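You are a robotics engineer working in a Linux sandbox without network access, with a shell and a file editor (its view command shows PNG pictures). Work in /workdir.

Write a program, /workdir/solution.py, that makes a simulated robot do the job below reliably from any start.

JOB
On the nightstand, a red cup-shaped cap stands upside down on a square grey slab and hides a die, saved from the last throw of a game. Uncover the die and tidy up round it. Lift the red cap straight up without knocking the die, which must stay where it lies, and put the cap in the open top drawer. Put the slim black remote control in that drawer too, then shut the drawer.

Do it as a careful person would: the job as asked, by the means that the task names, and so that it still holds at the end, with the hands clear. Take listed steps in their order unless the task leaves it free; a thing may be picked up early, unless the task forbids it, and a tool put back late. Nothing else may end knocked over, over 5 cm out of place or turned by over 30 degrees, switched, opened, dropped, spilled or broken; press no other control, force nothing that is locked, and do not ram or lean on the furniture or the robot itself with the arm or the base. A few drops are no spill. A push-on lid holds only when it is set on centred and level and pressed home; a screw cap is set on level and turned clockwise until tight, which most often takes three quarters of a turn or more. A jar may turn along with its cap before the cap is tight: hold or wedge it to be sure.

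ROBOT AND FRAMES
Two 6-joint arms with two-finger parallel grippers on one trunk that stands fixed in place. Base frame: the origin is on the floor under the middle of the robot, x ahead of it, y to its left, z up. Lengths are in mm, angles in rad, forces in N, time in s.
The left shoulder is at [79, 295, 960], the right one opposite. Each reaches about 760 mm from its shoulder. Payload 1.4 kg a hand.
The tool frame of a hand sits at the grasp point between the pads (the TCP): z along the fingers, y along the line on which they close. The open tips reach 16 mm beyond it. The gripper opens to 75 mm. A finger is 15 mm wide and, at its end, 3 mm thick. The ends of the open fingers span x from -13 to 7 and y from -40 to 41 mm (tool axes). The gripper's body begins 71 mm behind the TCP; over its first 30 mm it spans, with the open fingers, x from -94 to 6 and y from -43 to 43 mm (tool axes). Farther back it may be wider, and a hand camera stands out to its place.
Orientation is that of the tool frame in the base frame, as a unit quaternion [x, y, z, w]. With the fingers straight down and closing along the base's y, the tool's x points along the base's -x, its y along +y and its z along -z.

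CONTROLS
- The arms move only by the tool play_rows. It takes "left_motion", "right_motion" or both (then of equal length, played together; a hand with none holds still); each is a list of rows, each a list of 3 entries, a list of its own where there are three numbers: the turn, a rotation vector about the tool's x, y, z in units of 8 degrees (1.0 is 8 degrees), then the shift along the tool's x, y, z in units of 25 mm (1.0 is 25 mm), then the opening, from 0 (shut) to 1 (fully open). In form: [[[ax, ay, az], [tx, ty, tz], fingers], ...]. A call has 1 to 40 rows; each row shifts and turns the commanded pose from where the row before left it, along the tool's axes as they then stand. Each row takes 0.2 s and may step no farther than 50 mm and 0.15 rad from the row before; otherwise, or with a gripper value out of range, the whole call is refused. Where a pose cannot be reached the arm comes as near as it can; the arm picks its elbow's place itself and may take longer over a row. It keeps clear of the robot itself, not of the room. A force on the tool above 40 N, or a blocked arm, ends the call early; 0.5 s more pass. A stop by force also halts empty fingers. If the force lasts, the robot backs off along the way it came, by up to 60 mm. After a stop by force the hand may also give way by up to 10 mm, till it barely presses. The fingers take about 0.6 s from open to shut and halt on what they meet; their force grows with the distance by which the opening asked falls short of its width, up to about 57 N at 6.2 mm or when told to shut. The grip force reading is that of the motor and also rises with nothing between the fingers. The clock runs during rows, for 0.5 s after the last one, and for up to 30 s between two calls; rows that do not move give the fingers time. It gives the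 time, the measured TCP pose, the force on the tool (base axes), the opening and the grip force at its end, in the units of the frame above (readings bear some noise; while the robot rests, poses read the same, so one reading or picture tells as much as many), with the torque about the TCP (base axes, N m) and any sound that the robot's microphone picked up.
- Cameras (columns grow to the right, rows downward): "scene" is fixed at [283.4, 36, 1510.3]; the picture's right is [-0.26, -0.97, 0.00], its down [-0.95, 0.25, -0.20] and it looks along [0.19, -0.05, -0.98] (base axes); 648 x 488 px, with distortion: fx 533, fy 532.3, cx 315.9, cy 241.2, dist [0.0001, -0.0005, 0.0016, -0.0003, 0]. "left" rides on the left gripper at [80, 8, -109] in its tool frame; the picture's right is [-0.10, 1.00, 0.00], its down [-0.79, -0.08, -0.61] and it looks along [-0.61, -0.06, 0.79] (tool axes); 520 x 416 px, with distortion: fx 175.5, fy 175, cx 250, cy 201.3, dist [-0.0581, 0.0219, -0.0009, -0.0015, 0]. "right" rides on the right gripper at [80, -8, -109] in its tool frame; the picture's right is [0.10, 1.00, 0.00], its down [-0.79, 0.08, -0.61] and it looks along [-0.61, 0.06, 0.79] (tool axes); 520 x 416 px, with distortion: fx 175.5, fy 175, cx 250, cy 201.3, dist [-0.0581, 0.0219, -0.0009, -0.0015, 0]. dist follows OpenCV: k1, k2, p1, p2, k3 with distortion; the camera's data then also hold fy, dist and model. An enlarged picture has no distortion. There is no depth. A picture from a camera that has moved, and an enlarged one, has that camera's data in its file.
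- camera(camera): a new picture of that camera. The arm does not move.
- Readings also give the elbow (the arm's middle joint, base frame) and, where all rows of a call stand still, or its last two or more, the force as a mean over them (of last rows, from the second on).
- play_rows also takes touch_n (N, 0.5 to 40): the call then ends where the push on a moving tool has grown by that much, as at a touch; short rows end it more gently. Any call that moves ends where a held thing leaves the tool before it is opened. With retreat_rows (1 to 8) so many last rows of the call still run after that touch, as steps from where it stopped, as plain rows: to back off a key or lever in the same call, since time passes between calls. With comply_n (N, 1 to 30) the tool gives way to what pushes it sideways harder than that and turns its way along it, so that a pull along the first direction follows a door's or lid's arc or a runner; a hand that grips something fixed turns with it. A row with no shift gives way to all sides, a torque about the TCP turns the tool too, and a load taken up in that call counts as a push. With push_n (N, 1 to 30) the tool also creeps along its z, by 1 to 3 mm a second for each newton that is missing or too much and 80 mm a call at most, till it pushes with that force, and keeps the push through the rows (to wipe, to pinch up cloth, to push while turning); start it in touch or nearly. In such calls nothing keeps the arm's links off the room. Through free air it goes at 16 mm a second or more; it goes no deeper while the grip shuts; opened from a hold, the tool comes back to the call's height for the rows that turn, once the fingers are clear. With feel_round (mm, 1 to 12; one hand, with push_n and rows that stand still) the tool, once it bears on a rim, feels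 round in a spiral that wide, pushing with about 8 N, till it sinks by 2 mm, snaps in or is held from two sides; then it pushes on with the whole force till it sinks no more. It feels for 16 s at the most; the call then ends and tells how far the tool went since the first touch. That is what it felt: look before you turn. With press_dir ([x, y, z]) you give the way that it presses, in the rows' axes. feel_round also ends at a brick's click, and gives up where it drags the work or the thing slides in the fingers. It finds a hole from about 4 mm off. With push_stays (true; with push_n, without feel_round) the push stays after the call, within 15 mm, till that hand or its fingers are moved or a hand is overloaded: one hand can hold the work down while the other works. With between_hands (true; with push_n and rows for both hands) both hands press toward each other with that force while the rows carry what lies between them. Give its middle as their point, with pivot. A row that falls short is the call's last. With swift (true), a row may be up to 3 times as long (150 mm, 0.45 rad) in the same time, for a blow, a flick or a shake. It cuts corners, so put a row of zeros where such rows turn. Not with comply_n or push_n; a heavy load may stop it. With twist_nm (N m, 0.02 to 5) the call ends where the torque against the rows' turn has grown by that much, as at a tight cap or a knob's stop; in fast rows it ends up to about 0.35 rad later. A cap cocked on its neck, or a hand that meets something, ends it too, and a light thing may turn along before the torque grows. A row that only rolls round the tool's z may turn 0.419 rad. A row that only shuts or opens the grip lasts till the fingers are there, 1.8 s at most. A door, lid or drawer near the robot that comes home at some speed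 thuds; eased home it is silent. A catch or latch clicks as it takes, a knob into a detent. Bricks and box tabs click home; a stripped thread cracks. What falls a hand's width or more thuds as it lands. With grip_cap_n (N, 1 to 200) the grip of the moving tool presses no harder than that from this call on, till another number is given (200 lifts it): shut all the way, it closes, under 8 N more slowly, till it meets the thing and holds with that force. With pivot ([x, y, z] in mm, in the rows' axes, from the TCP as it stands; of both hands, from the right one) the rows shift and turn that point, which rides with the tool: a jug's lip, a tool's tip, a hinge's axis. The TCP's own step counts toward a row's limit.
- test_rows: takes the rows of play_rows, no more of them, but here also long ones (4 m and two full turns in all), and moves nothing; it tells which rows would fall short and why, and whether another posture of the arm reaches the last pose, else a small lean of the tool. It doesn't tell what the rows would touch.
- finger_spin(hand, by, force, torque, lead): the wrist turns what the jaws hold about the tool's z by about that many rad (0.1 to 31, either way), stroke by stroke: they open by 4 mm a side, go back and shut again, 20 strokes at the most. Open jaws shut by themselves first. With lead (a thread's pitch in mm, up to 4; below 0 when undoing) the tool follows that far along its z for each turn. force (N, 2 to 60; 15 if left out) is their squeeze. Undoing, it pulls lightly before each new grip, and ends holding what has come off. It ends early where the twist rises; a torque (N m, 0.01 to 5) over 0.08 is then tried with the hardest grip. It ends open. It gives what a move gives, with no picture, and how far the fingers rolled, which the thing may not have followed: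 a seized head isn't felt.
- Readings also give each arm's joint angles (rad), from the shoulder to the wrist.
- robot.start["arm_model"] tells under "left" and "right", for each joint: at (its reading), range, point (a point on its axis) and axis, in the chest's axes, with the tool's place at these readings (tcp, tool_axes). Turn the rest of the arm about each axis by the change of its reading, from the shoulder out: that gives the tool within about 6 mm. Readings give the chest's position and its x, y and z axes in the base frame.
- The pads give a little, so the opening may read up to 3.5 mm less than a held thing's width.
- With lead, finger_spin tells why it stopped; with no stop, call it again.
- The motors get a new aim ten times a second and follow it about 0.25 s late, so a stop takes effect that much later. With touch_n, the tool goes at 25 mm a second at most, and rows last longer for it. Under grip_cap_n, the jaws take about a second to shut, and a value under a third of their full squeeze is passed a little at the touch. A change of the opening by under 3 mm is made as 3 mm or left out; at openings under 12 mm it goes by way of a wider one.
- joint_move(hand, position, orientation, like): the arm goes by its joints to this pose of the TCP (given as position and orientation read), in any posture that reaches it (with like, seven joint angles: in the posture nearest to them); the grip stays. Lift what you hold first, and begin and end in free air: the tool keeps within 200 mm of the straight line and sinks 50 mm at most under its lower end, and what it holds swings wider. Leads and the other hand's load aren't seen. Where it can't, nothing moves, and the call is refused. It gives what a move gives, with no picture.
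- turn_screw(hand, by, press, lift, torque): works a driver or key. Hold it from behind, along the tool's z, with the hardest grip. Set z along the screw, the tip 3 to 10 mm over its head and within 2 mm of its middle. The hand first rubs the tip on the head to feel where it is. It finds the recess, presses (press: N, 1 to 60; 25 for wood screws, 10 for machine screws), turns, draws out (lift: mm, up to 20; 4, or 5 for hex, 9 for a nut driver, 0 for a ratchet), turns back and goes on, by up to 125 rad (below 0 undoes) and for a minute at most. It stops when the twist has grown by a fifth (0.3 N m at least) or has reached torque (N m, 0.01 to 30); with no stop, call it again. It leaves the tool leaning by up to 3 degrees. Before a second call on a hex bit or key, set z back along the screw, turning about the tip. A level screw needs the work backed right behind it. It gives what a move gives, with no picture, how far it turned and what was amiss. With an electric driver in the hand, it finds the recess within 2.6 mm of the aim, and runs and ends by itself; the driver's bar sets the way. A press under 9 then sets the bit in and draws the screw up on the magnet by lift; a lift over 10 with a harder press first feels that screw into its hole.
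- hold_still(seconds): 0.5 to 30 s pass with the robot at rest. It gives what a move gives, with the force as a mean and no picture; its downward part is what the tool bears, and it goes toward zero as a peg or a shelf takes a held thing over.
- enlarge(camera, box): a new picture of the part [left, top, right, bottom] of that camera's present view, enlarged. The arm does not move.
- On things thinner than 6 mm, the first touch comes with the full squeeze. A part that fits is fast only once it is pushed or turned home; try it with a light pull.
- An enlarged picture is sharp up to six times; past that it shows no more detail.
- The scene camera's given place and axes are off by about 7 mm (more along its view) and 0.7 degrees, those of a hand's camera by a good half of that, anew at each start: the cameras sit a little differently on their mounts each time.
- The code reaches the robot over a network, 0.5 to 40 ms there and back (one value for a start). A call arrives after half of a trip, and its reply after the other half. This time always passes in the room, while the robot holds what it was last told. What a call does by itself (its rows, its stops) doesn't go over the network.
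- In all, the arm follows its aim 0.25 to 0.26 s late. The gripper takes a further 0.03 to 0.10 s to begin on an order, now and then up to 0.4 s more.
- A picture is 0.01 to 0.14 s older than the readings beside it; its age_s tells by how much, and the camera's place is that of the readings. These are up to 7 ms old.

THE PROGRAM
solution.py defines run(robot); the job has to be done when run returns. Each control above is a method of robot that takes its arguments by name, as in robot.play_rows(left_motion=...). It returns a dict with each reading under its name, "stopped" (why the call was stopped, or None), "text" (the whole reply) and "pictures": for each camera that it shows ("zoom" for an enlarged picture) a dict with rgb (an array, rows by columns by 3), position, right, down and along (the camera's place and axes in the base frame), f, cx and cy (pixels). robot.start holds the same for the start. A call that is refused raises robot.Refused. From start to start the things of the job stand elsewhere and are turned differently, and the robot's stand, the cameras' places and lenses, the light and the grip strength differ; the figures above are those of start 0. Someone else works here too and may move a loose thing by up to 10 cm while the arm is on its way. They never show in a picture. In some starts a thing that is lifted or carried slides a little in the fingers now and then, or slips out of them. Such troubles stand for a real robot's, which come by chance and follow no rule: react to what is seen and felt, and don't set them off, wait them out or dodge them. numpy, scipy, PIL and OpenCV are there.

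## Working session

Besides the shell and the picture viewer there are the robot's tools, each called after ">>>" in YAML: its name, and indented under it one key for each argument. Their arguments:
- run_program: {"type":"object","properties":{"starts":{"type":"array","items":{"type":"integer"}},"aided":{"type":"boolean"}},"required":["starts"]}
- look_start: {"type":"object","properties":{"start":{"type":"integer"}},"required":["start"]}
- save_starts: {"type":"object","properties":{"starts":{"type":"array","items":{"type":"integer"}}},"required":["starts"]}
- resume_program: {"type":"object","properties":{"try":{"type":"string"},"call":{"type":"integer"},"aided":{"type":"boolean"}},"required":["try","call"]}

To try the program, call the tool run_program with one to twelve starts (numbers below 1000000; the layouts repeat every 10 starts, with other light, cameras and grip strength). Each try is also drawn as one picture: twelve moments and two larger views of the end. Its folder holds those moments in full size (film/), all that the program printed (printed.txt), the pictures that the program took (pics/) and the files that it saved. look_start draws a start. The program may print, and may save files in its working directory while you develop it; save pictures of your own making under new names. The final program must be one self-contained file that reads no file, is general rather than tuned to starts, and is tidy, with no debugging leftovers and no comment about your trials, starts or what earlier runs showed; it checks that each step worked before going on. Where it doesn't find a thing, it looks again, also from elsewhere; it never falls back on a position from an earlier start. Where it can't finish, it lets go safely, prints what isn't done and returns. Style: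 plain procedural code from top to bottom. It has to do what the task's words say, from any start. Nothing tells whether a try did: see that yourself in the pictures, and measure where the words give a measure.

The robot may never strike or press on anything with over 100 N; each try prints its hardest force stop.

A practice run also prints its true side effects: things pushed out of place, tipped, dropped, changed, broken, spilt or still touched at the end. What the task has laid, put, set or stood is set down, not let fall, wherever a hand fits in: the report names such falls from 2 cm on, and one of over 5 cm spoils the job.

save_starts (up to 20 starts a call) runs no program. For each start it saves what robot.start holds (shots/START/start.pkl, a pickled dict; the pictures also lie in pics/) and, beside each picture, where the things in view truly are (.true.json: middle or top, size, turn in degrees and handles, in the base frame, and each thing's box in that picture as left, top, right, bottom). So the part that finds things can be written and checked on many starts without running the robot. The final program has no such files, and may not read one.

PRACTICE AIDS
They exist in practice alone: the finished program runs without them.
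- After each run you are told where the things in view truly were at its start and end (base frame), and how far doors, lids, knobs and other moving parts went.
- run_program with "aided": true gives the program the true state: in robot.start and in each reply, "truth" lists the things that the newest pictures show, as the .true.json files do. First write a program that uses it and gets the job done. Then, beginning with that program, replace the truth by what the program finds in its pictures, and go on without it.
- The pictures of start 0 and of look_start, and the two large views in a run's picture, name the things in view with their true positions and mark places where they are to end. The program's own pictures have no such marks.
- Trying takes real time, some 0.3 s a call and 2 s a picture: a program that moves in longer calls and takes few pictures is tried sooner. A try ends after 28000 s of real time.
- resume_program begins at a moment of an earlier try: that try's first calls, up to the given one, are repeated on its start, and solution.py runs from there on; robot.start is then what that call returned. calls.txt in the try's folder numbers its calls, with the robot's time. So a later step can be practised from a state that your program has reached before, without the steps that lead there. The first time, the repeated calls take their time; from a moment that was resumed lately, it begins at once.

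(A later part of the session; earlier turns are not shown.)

```bash
cd /workdir && sed -n 830,1209p solution.py
```

```text
    place, axes = true_pose(arm, arm.q)
    view = altered(make_view(world.robot.camera(camera=arm.name)["pictures"][arm.name]),
                   place=place + axes @ arm.mount, axes=axes @ arm.mount_axes)
    if not match:
        return view
    located = locate(world, view, (16, 6, 3) if arm.sightings else (45, 20, 8, 3))
    if located is None or arm.sightings and np.linalg.norm(located.place - view.place) > 25:
        return view
    arm.sightings.append((arm.q, located.place, located.axes))
    learn_errors(arm)
    return located


def scene_view(world, corners):
    """The scene camera's enlarged picture of the space between some corners of the nightstand's frame."""
    pixels = project(world.scene, outof(world.stand, corners))
    size = np.array(world.scene.rgb.shape[1::-1])
    low, high = np.clip(pixels.min(0) - 5, 0, size), np.clip(pixels.max(0) + 5, 0, size)
    return make_view(world.robot.enlarge(camera="scene", box=[int(x) for x in (*low, *high)])["pictures"]["zoom"])


def view_of_top(world):
    return scene_view(world, grid([0, 400], [-TOP_HALF, TOP_HALF], [TOP]))


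def view_of_drawer(world):
    return scene_view(world, grid([-300, 0], [-OUTER_HALF, OUTER_HALF], [FLOOR, PANEL_TOP]))


def lookout(world, arm, target):
    """Bring a hand to where its camera sees a place of the nightstand's frame, and take a picture."""
    spots = outof(world.stand, grid(np.arange(-250, 301, 25), np.arange(-250, 251, 25), [765]))
    heading = np.arctan2(spots[:, 1] - arm.side * SHOULDER[1], spots[:, 0] - SHOULDER[0])
    axes = tool_axes(heading, np.radians(15))
    seen = spots + 40 * turn(2, heading)[:, :, 0]
    cost = np.linalg.norm(into(world.stand, seen)[:, :2] - target, axis=1)
    best = np.where(room_at(world, arm, spots, axes, FULL_OPENING, walls(world)) > 30, cost, np.inf).argmin()
    arm.opening = FULL_OPENING
    travel(world, arm, spots[best], axes[best], step=35)
    if arm.mount_score < 0.7:
        find_mount(world, arm)
    return hand_view(world, arm)


def find_on(world, view, thing, height, near=None):
    """A thing with its likeliest pose at this height, on the top or in the drawer, and with that pose's score.

    Both halves of its outline have to show, unless it is sought near a known pose: then only the part in view counts.
    """
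    yaws = [0] if thing.round else np.radians(np.arange(0, 180, 10))
    depths = np.arange(0, 450, 10) if height >= TOP else np.arange(SHUT_FACE - world.opening + FRONT_THICK, 10, 10)
    half = TOP_HALF if height >= TOP else INNER_HALF
    seeds = grid(depths, np.arange(-half, half, 10), [height], yaws)
    seeds[:, :3] = outof(world.stand, seeds[:, :3])
    if near is not None:
        seeds = grid(np.arange(-20, 21, 10), np.arange(-20, 21, 10), [0], yaws) + [*near[:2], height, 0]
    feature = thing.feature(view.rgb)
    pose, score = fit_outline(view, feature, thing.outline, seeds, 10, 0 if thing.round else 0.17)
    if near is None:
        score = min(score, *(0.15 + contrast(view, feature, side, pose[None], 3)[0]
                             for side in np.split(thing.outline, 2)))
    else:
        score /= max(share(view, np.ones_like(feature), pose[None], thing.outline[:, [0, 1, 5]])[0], 0.4)
    return altered(thing, pose=pose, score=score)


def best_find(world, thing, views, near=None):
    """The best fit in some views, each given with a height. What has slipped may lie in another posture."""
    postures = POSTURES[thing.name] if thing.name in world.slipped else [thing]
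    finds = [find_on(world, view, posture, height, near) for posture in postures for view, height in views]
    return max(finds, key=lambda found: found.score + 0.1 * (found.height == thing.height))


def follow_slab(world, view):
    """Look for the slab round where it last was."""
    seeds = grid(np.arange(-110, 111, 10), np.arange(-110, 111, 10), [0], np.radians(np.arange(0, 90, 10)))
    seeds += [*world.slab.pose[:2], TOP, 0]
    pose, score = fit_outline(view, light_greyness_of(view.rgb), SLAB.outline, seeds, 10, 0.17)
    if score > SEEN_ENOUGH:
        world.slab.pose = pose


def on_slab(world, cap):
    """Whether the cap is on the slab, as it is until the slab has first been seen."""
    return world.slab is None or np.abs(into(world.slab.pose, cap.pose[:3])[:2]).max() < 45


def in_drawer(thing):
    return thing.pose[2] < TOP


def find_thing(world, thing, top_view, drawer_view):
    found = best_find(world, thing, [(top_view, TOP), (drawer_view, FLOOR)])
    if thing.name == "cap" and not in_drawer(found) and on_slab(world, found):
        found = find_on(world, top_view, thing, TOP + SLAB_HEIGHT)
    return found if found.score > SEEN_ENOUGH else None


def whereabouts(world, thing, views):
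    """A thing as the survey's views show it; failing that, as a hand sees it, or the scene camera past that hand."""
    found = find_thing(world, thing, *views)
    for target, arm in itertools.product(([200, 80], [-110, 0], [200, -100]), world.arms):
        if found:
            break
        view = lookout(world, arm, target)
        found = (find_thing(world, thing, view, view)
                 or find_thing(world, thing, view_of_top(world), view_of_drawer(world)))
        park(world, arm)
    if not found:
        raise Unfinished(f"the {thing.name} is nowhere to be seen")
    return found


def survey(world):
    """With the hands parked, note the drawer's opening and what stands on the top and lies in the drawer."""
    for arm in world.arms:
        park(world, arm)
    top_view, drawer_view = view_of_top(world), view_of_drawer(world)
    world.opening = find_opening(drawer_view, world.stand) or world.opening
    world.grain, world.seen = grain_of(top_view, top_points(world.stand, TOP))
    world.clutter = things_on_top(world, top_view)
    world.packets, coins = things_in_drawer(world, drawer_view)
    world.coins = make_layer(coins, FLOOR)
    if world.slab:
        follow_slab(world, top_view)
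    return top_view, drawer_view


def set_layers(world, thing, others):
    """What a hand has to keep clear of while it moves this thing."""
    cap = world.things["cap"]
    die = footprint(world, cap, -8) if on_slab(world, cap) else footprint(world, world.slab, -15)
    world.layers = [make_layer(world.clutter & ~footprint(world, thing, 0.6 * thing.height), TOP + 20),
                    make_layer(world.packets & ~footprint(world, thing, 25), FLOOR + 18),
                    make_layer(footprint(world, world.slab, 0), TOP + SLAB_HEIGHT),
                    make_layer(die, TOP + SLAB_HEIGHT + 22)]
    world.layers += [make_layer(footprint(world, other, 0), other.pose[2] + other.height) for other in others]


# ---------------------------------------------------------------- the steps of the job

def find_again(world, view, thing):
    """A thing as a hand sees it, with its heading kept; None if it doesn't lie there as it was thought to."""
    found = best_find(world, thing, [(view, thing.pose[2])], near=thing.pose)
    if found.score < SEEN_ENOUGH:
        return None
    world.things[thing.name] = found
    turned = (found.pose[3] - thing.pose[3] + np.pi / 2) % np.pi - np.pi / 2
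    found.pose[3] = thing.pose[3] + turned
    moved = np.linalg.norm(found.pose[:2] - thing.pose[:2])
    return found if found.height == thing.height and moved < 18 and abs(turned) < 0.15 else None


def holds(arm):
    """Whether anything is between the fingers, though it may have slid or rolled there."""
    return arm.opening == 0 and arm.width > 6


def lower_to_rest(world, arm, place, axes):
    """Lower a hand till it or its load is borne, and tell how far above the expected place that is."""
    held_back, touching = 0.0, arm.aim
    for _ in range(70):
        height = true_pose(arm, arm.q)[0][2]
        if not creep(world, arm, np.r_[place[:2], height - 4], axes):
            break
        if not held_back:
            touching = arm.aim
        above = true_pose(arm, arm.q)[0][2] - place[2]
        sunk = height - place[2] - above
        held_back = held_back + 4 - sunk if sunk < 2 else 0.0
        if held_back > (7 if above < 6 else 20):
            play(world, arm, between(arm, arm.aim, touching, 8))
            break
    return true_pose(arm, arm.q)[0][2] - place[2]


def take(world, thing, move):
    """Shut the fingers on a thing, with two more looks on the way down; False if it has moved or was missed."""
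    arm = move.arm
    place, axes = grasp_pose(thing, thing.pose, move.grip, move.take)
    room = room_round(world, arm, solve(arm, place, axes)[0], thing.opening, walls(world))
    arm.opening = min(thing.opening + np.clip(room - 12, 0, 14), FULL_OPENING)
    if not travel(world, arm, place + (HOVER - thing.pose[2]) * UP, axes):
        return False
    for rise in (thing.height / 2 + 24, 5):
        thing = find_again(world, hand_view(world, arm), thing)
        if not thing:
            return False
        place, axes = grasp_pose(thing, thing.pose, move.grip, move.take)
        if not glide(world, arm, place + rise * UP, axes, stride=25, step=8):
            return False
    if thing.held_at:
        # Arriving from below leaves every joint ready to go on upward, so that the lift starts straight.
        creep(world, arm, place - 4 * UP, axes)
        settle(world, arm, place, axes)
    else:
        lower_to_rest(world, arm, place, axes)
    miss = true_pose(arm, arm.q)[0] - place
    if np.linalg.norm(miss[:2]) > 9 or miss[2] > 8 or np.abs(arm.aim - arm.q).max() > BLOCKED:
        return False
    set_fingers(world, arm, 0.0, grip_cap_n=thing.squeeze)
    move.axes, move.higher = axes, true_pose(arm, arm.q)[0][2] - place[2]
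    return thing.width - 9 < arm.width < thing.width + 6


def lift(world, thing, move):
    """Raise a held thing straight up, in small steps at first."""
    arm, axes = move.arm, move.axes
    start = true_pose(arm, arm.q)[0]
    for rise in (3, 6, 10, 15, 22, 30, 40) if thing.round else (4, 9, 16, 30):
        if not (creep(world, arm, start + rise * UP, axes) and holds(arm)):
            return
    glide(world, arm, start + (CARRY - thing.pose[2]) * UP, axes)


def put_down(world, thing, move):
    """Carry a held thing to its spot and lower it till it rests; False if it is lost or can't be got there."""
    arm = move.arm
    place, axes = grasp_pose(thing, move.goal, move.grip, move.leave)
    place = place + move.higher * UP
    above = place + (CARRY - move.goal[2]) * UP
    rise_to(world, arm, above[2])
    if not (holds(arm) and travel(world, arm, above, axes, step=18) and holds(arm)):
        return False
    hand_view(world, arm)
    settle(world, arm, above, axes, within=3)
    if not (holds(arm) and glide(world, arm, place + 14 * UP, axes) and holds(arm)):
        return False
    return lower_to_rest(world, arm, place, axes) < 25


def set_down(world, thing, move):
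    """Set a held thing on its spot or, if the way there is barred, on another; False if it slips out."""
    arm = move.arm
    for _ in range(3):
        if holds(arm) and put_down(world, thing, move):
            return True
        set_fingers(world, arm, 0.0)
        if not holds(arm):
            return False
        world.barred.append(move.goal)
        move = plan_rest(world, thing, move)
    lower_to_rest(world, arm, *true_pose(arm, arm.q))
    return True


def let_go(world, arm, thing):
    """Open the fingers just enough, draw the hand straight up and park it."""
    if arm.opening < thing.opening:
        set_fingers(world, arm, thing.opening - 3, grip_cap_n=200)
    place, axes = true_pose(arm, arm.q)
    for rise in (6, 16, 32):
        creep(world, arm, place + rise * UP, axes)
    rise_to(world, arm, HOVER + (25 if place[2] > TOP else -15))
    park(world, arm)


def next_move(world, thing, views):
    """Plan a thing's next move among what stands about now; the cap's plan looks ahead to the remote's."""
    if thing.name == "remote":
        set_layers(world, thing, [world.things["cap"]])
        return plan_move(world, thing, None)
    remote = whereabouts(world, world.things["remote"], views)
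    set_layers(world, remote, [])
    later = plan_routes(world, remote)[:2]
    set_layers(world, thing, [])
    return plan_move(world, thing, later)


def stow(world, name):
    """Bring a thing into the drawer, move by move, with a fresh look before each move and after the last.

    What has fallen in may lie askew or on top of something, so it is laid anew if a hand can get at it.
    """
    retakes = 0
    for _ in range(16):
        views = survey(world)
        thing = world.things[name] = whereabouts(world, world.things[name], views)
        move = next_move(world, thing, views) if retakes or not in_drawer(thing) else None
        if not move:
            if in_drawer(thing):
                return
            raise Unfinished(f"no hand can bring the {name} into the drawer")
        retakes -= in_drawer(thing)
        if take(world, thing, move):
            lift(world, thing, move)
            retakes = 0 if set_down(world, thing, move) else 3
            if retakes:
                print(f"The {name} slipped out of the fingers.")
                world.slipped.add(name)
            world.misses = []
        else:
            world.misses.append((move.arm.name, *move.grip))
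        let_go(world, move.arm, thing)
    raise Unfinished(f"the {name} could not be brought into the drawer")


def push_drawer(world, stroke):
    """Make one stroke. The last one ends with a slow push against the drawer's stop, firm unless it was heard."""
    arm, axes, inward = stroke.arm, stroke.axes, stroke.inward

    def way_left():
        return (stroke.place - true_pose(arm, arm.q)[0]) @ inward

    def joints_at(left):
        return solve(arm, stroke.place - left * inward, axes)[0]

    entry = stroke.place - (world.opening + (0 if stroke.opening else STAND_OFF)) * inward
    arm.opening = STRADDLE_WIDE if stroke.opening else 0.0
    if travel(world, arm, entry + stroke.rise, axes, step=30) and glide(world, arm, entry, axes):
        if stroke.opening:
            set_fingers(world, arm, stroke.opening)
        held_back, home, left, going = 0.0, False, way_left(), True
        while going and held_back < (12 if home else 40 if left < 5 else 70) and left > (stroke.stop or -40) + 3:
            stride = 6 if held_back else np.clip(left - (stroke.stop or 30), 6, 30)
            going = play(world, arm, between(arm, arm.aim, arm.aim + joints_at(left - stride) - joints_at(left), 5))
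            gained, left = left - way_left(), way_left()
            held_back = held_back + stride - gained if gained < 0.5 * stride else 0.0
            home = home or left < 25 and "heard" in arm.report
        world.opening = min(world.opening, max(left, 0.0))
        play(world, arm, between(arm, arm.aim, joints_at(left + (0 if stroke.opening else 10)), 8))
        if not stroke.opening:
            glide(world, arm, stroke.place - (left + STAND_OFF + 10) * inward, axes)
    rise_to(world, arm, (stroke.place + stroke.rise)[2])
    park(world, arm)


def shut_drawer(world):
    """Push in strokes, till the drawer is felt at its stop and is no longer seen open."""
    world.layers = [make_layer(world.clutter, TOP + 40)]
    for _ in range(5):
        stroke = plan_stroke(world)
        push_drawer(world, stroke)
        seen = find_opening(view_of_drawer(world), world.stand)
        if seen is not None and seen > 70:
            world.opening = seen
        elif world.opening < 12:
            return
    raise Unfinished("the drawer is not shut")


def get_bearings(world):
    """Find the nightstand, again with the arms out of the way; then let each hand find out where it truly is."""
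    world.scene = make_view(world.robot.start["pictures"]["scene"])
    for attempt in range(3):
        stand, score = find_nightstand(world.scene)
        opening = find_opening(world.scene, stand)
        world.stand, world.opening = stand, opening or 0.0
        if attempt and score > 0.2 and opening:
            break
        for arm in world.arms:
            choose_parking(world, arm)
            park(world, arm)
        world.scene = make_view(world.robot.camera(camera="scene")["pictures"]["scene"])
    else:
        raise Unfinished("the nightstand with its open drawer was not found")
    views = survey(world)
    for arm in world.arms:
        for target in ([150, 0], [120, 120], [100, -100]):
            lookout(world, arm, target)
            if arm.sightings:
                break
        park(world, arm)
    world.slab = altered(SLAB, pose=whereabouts(world, CAP, views).pose)


def run(robot):
    world = SimpleNamespace(robot=robot, arms=[make_arm(robot, name) for name in SIDES], layers=[], barred=[],
                            misses=[], things={"cap": CAP, "remote": REMOTE}, slab=None, slipped=set())
    steps = ["put the cap in the drawer", "put the remote in the drawer", "shut the drawer"]
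    try:
        get_bearings(world)
        for name in ("cap", "remote"):
            stow(world, name)
            steps.pop(0)
        shut_drawer(world)
    except (Unfinished, robot.Refused) as trouble:
        print(f"Not done: {', '.join(steps)} ({trouble}).")
        for arm in world.arms:
            park(world, arm)
```

```bash
cd /workdir && for s in 108 109; do echo "=== $s"; wc -l runs/029_start$s/calls.txt; cut -c1-170 runs/029_start$s/calls.txt | grep -n -i "grip_cap\|stop\|heard\|left the\|slip" | head -40; done; echo; sed -n 1,6p runs/029_start108/calls.txt | cut -c1-400; ls runs/029_start108/film runs/029_start108/pics | head -80
```

```text
=== 108
208 runs/029_start108/calls.txt
=== 109
230 runs/029_start109/calls.txt

1 5.5 s play_rows
2 6.2 s joint_move
3 10.0 s play_rows
4 10.7 s joint_move
5 10.8 s camera
6 11.2 s enlarge
runs/029_start108/film:
00_0s.png
01_11s.png
02_32s.png
03_68s.png
04_91s.png
05_108s.png
06_142s.png
07_170s.png
08_209s.png
09_266s.png
10_320s.png
11_373s.png

runs/029_start108/pics:
000_left.json
000_left.png
000_right.json
000_right.png
000_scene.json
000_scene.png
007_scene.json
007_scene.png
008_zoom.json
008_zoom.png
009_zoom.json
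009_zoom.png
012_zoom.json
012_zoom.png
013_left.json
013_left.png
019_zoom.json
019_zoom.png
020_right.json
020_right.png
024_zoom.json
024_zoom.png
025_zoom.json
025_zoom.png
029_right.json
029_right.png
032_right.json
032_right.png
052_right.json
052_right.png
080_zoom.json
080_zoom.png
081_zoom.json
081_zoom.png
082_zoom.json
082_zoom.png
083_zoom.json
083_zoom.png
086_left.json
086_left.png
090_left.json
090_left.png
113_zoom.json
113_zoom.png
114_zoom.json
114_zoom.png
117_left.json
117_left.png
121_left.json
121_left.png
136_left.json
136_left.png
160_zoom.json
160_zoom.png
161_zoom.json
161_zoom.png
165_right.json
165_right.png
169_right.json
169_right.png
182_right.json
182_right.png
205_zoom.json
205_zoom.png
206_zoom.json
```

View /workdir/runs/029_start108/film.png

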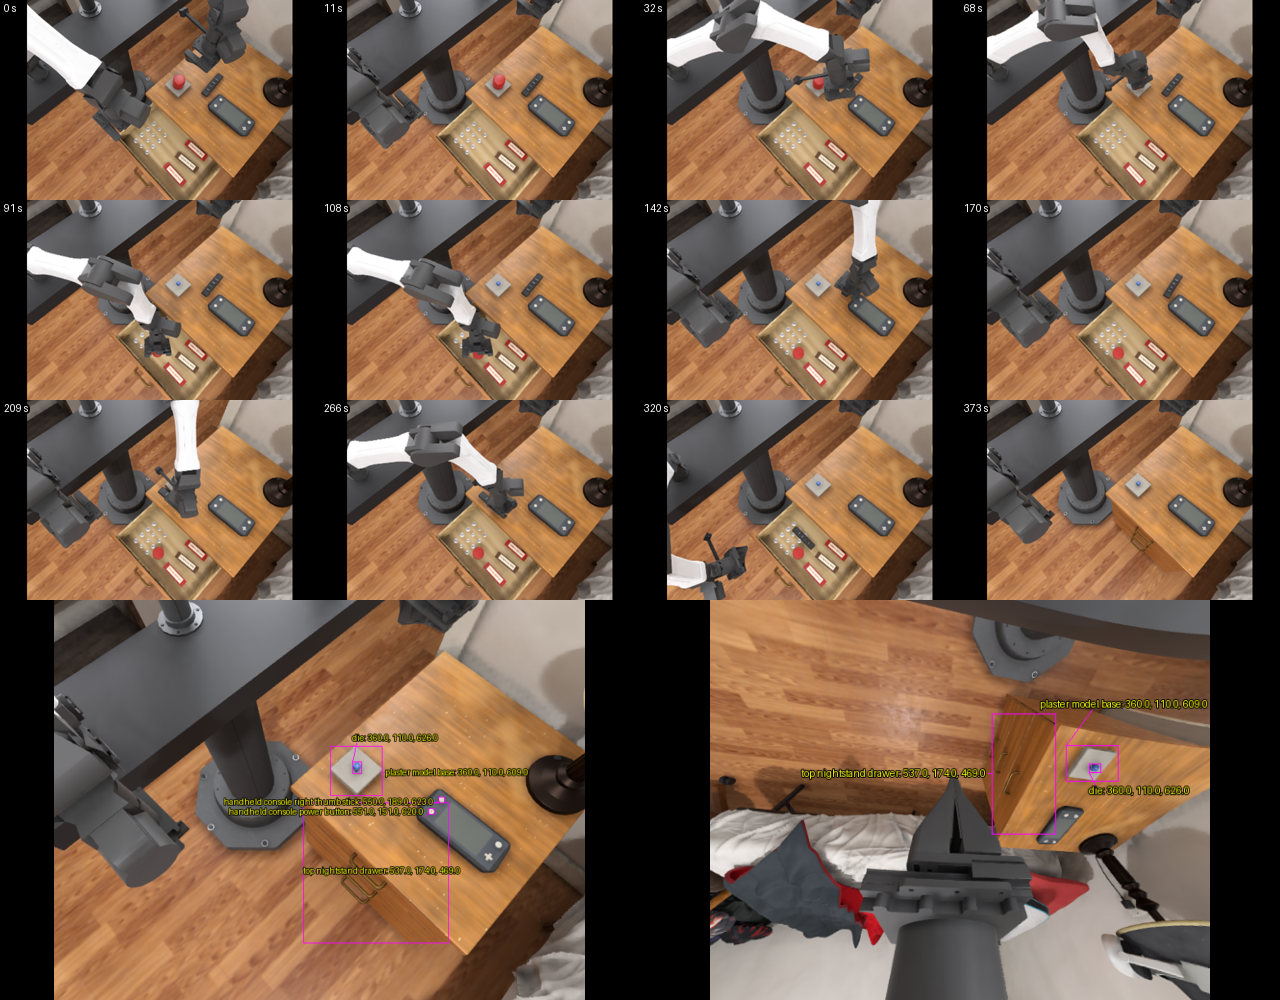

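View /workdir/runs/029_start109/film.png

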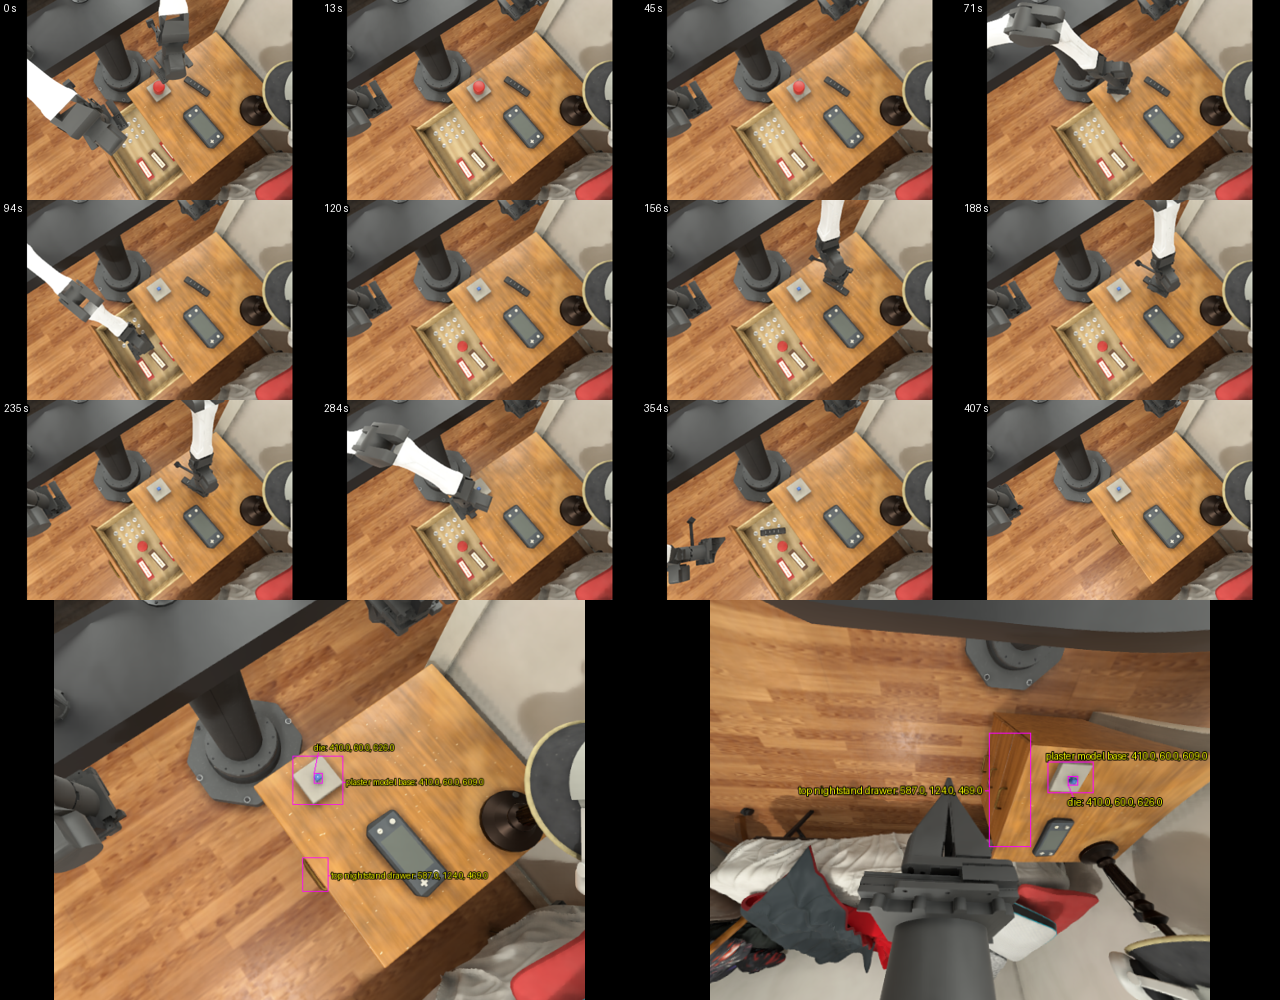

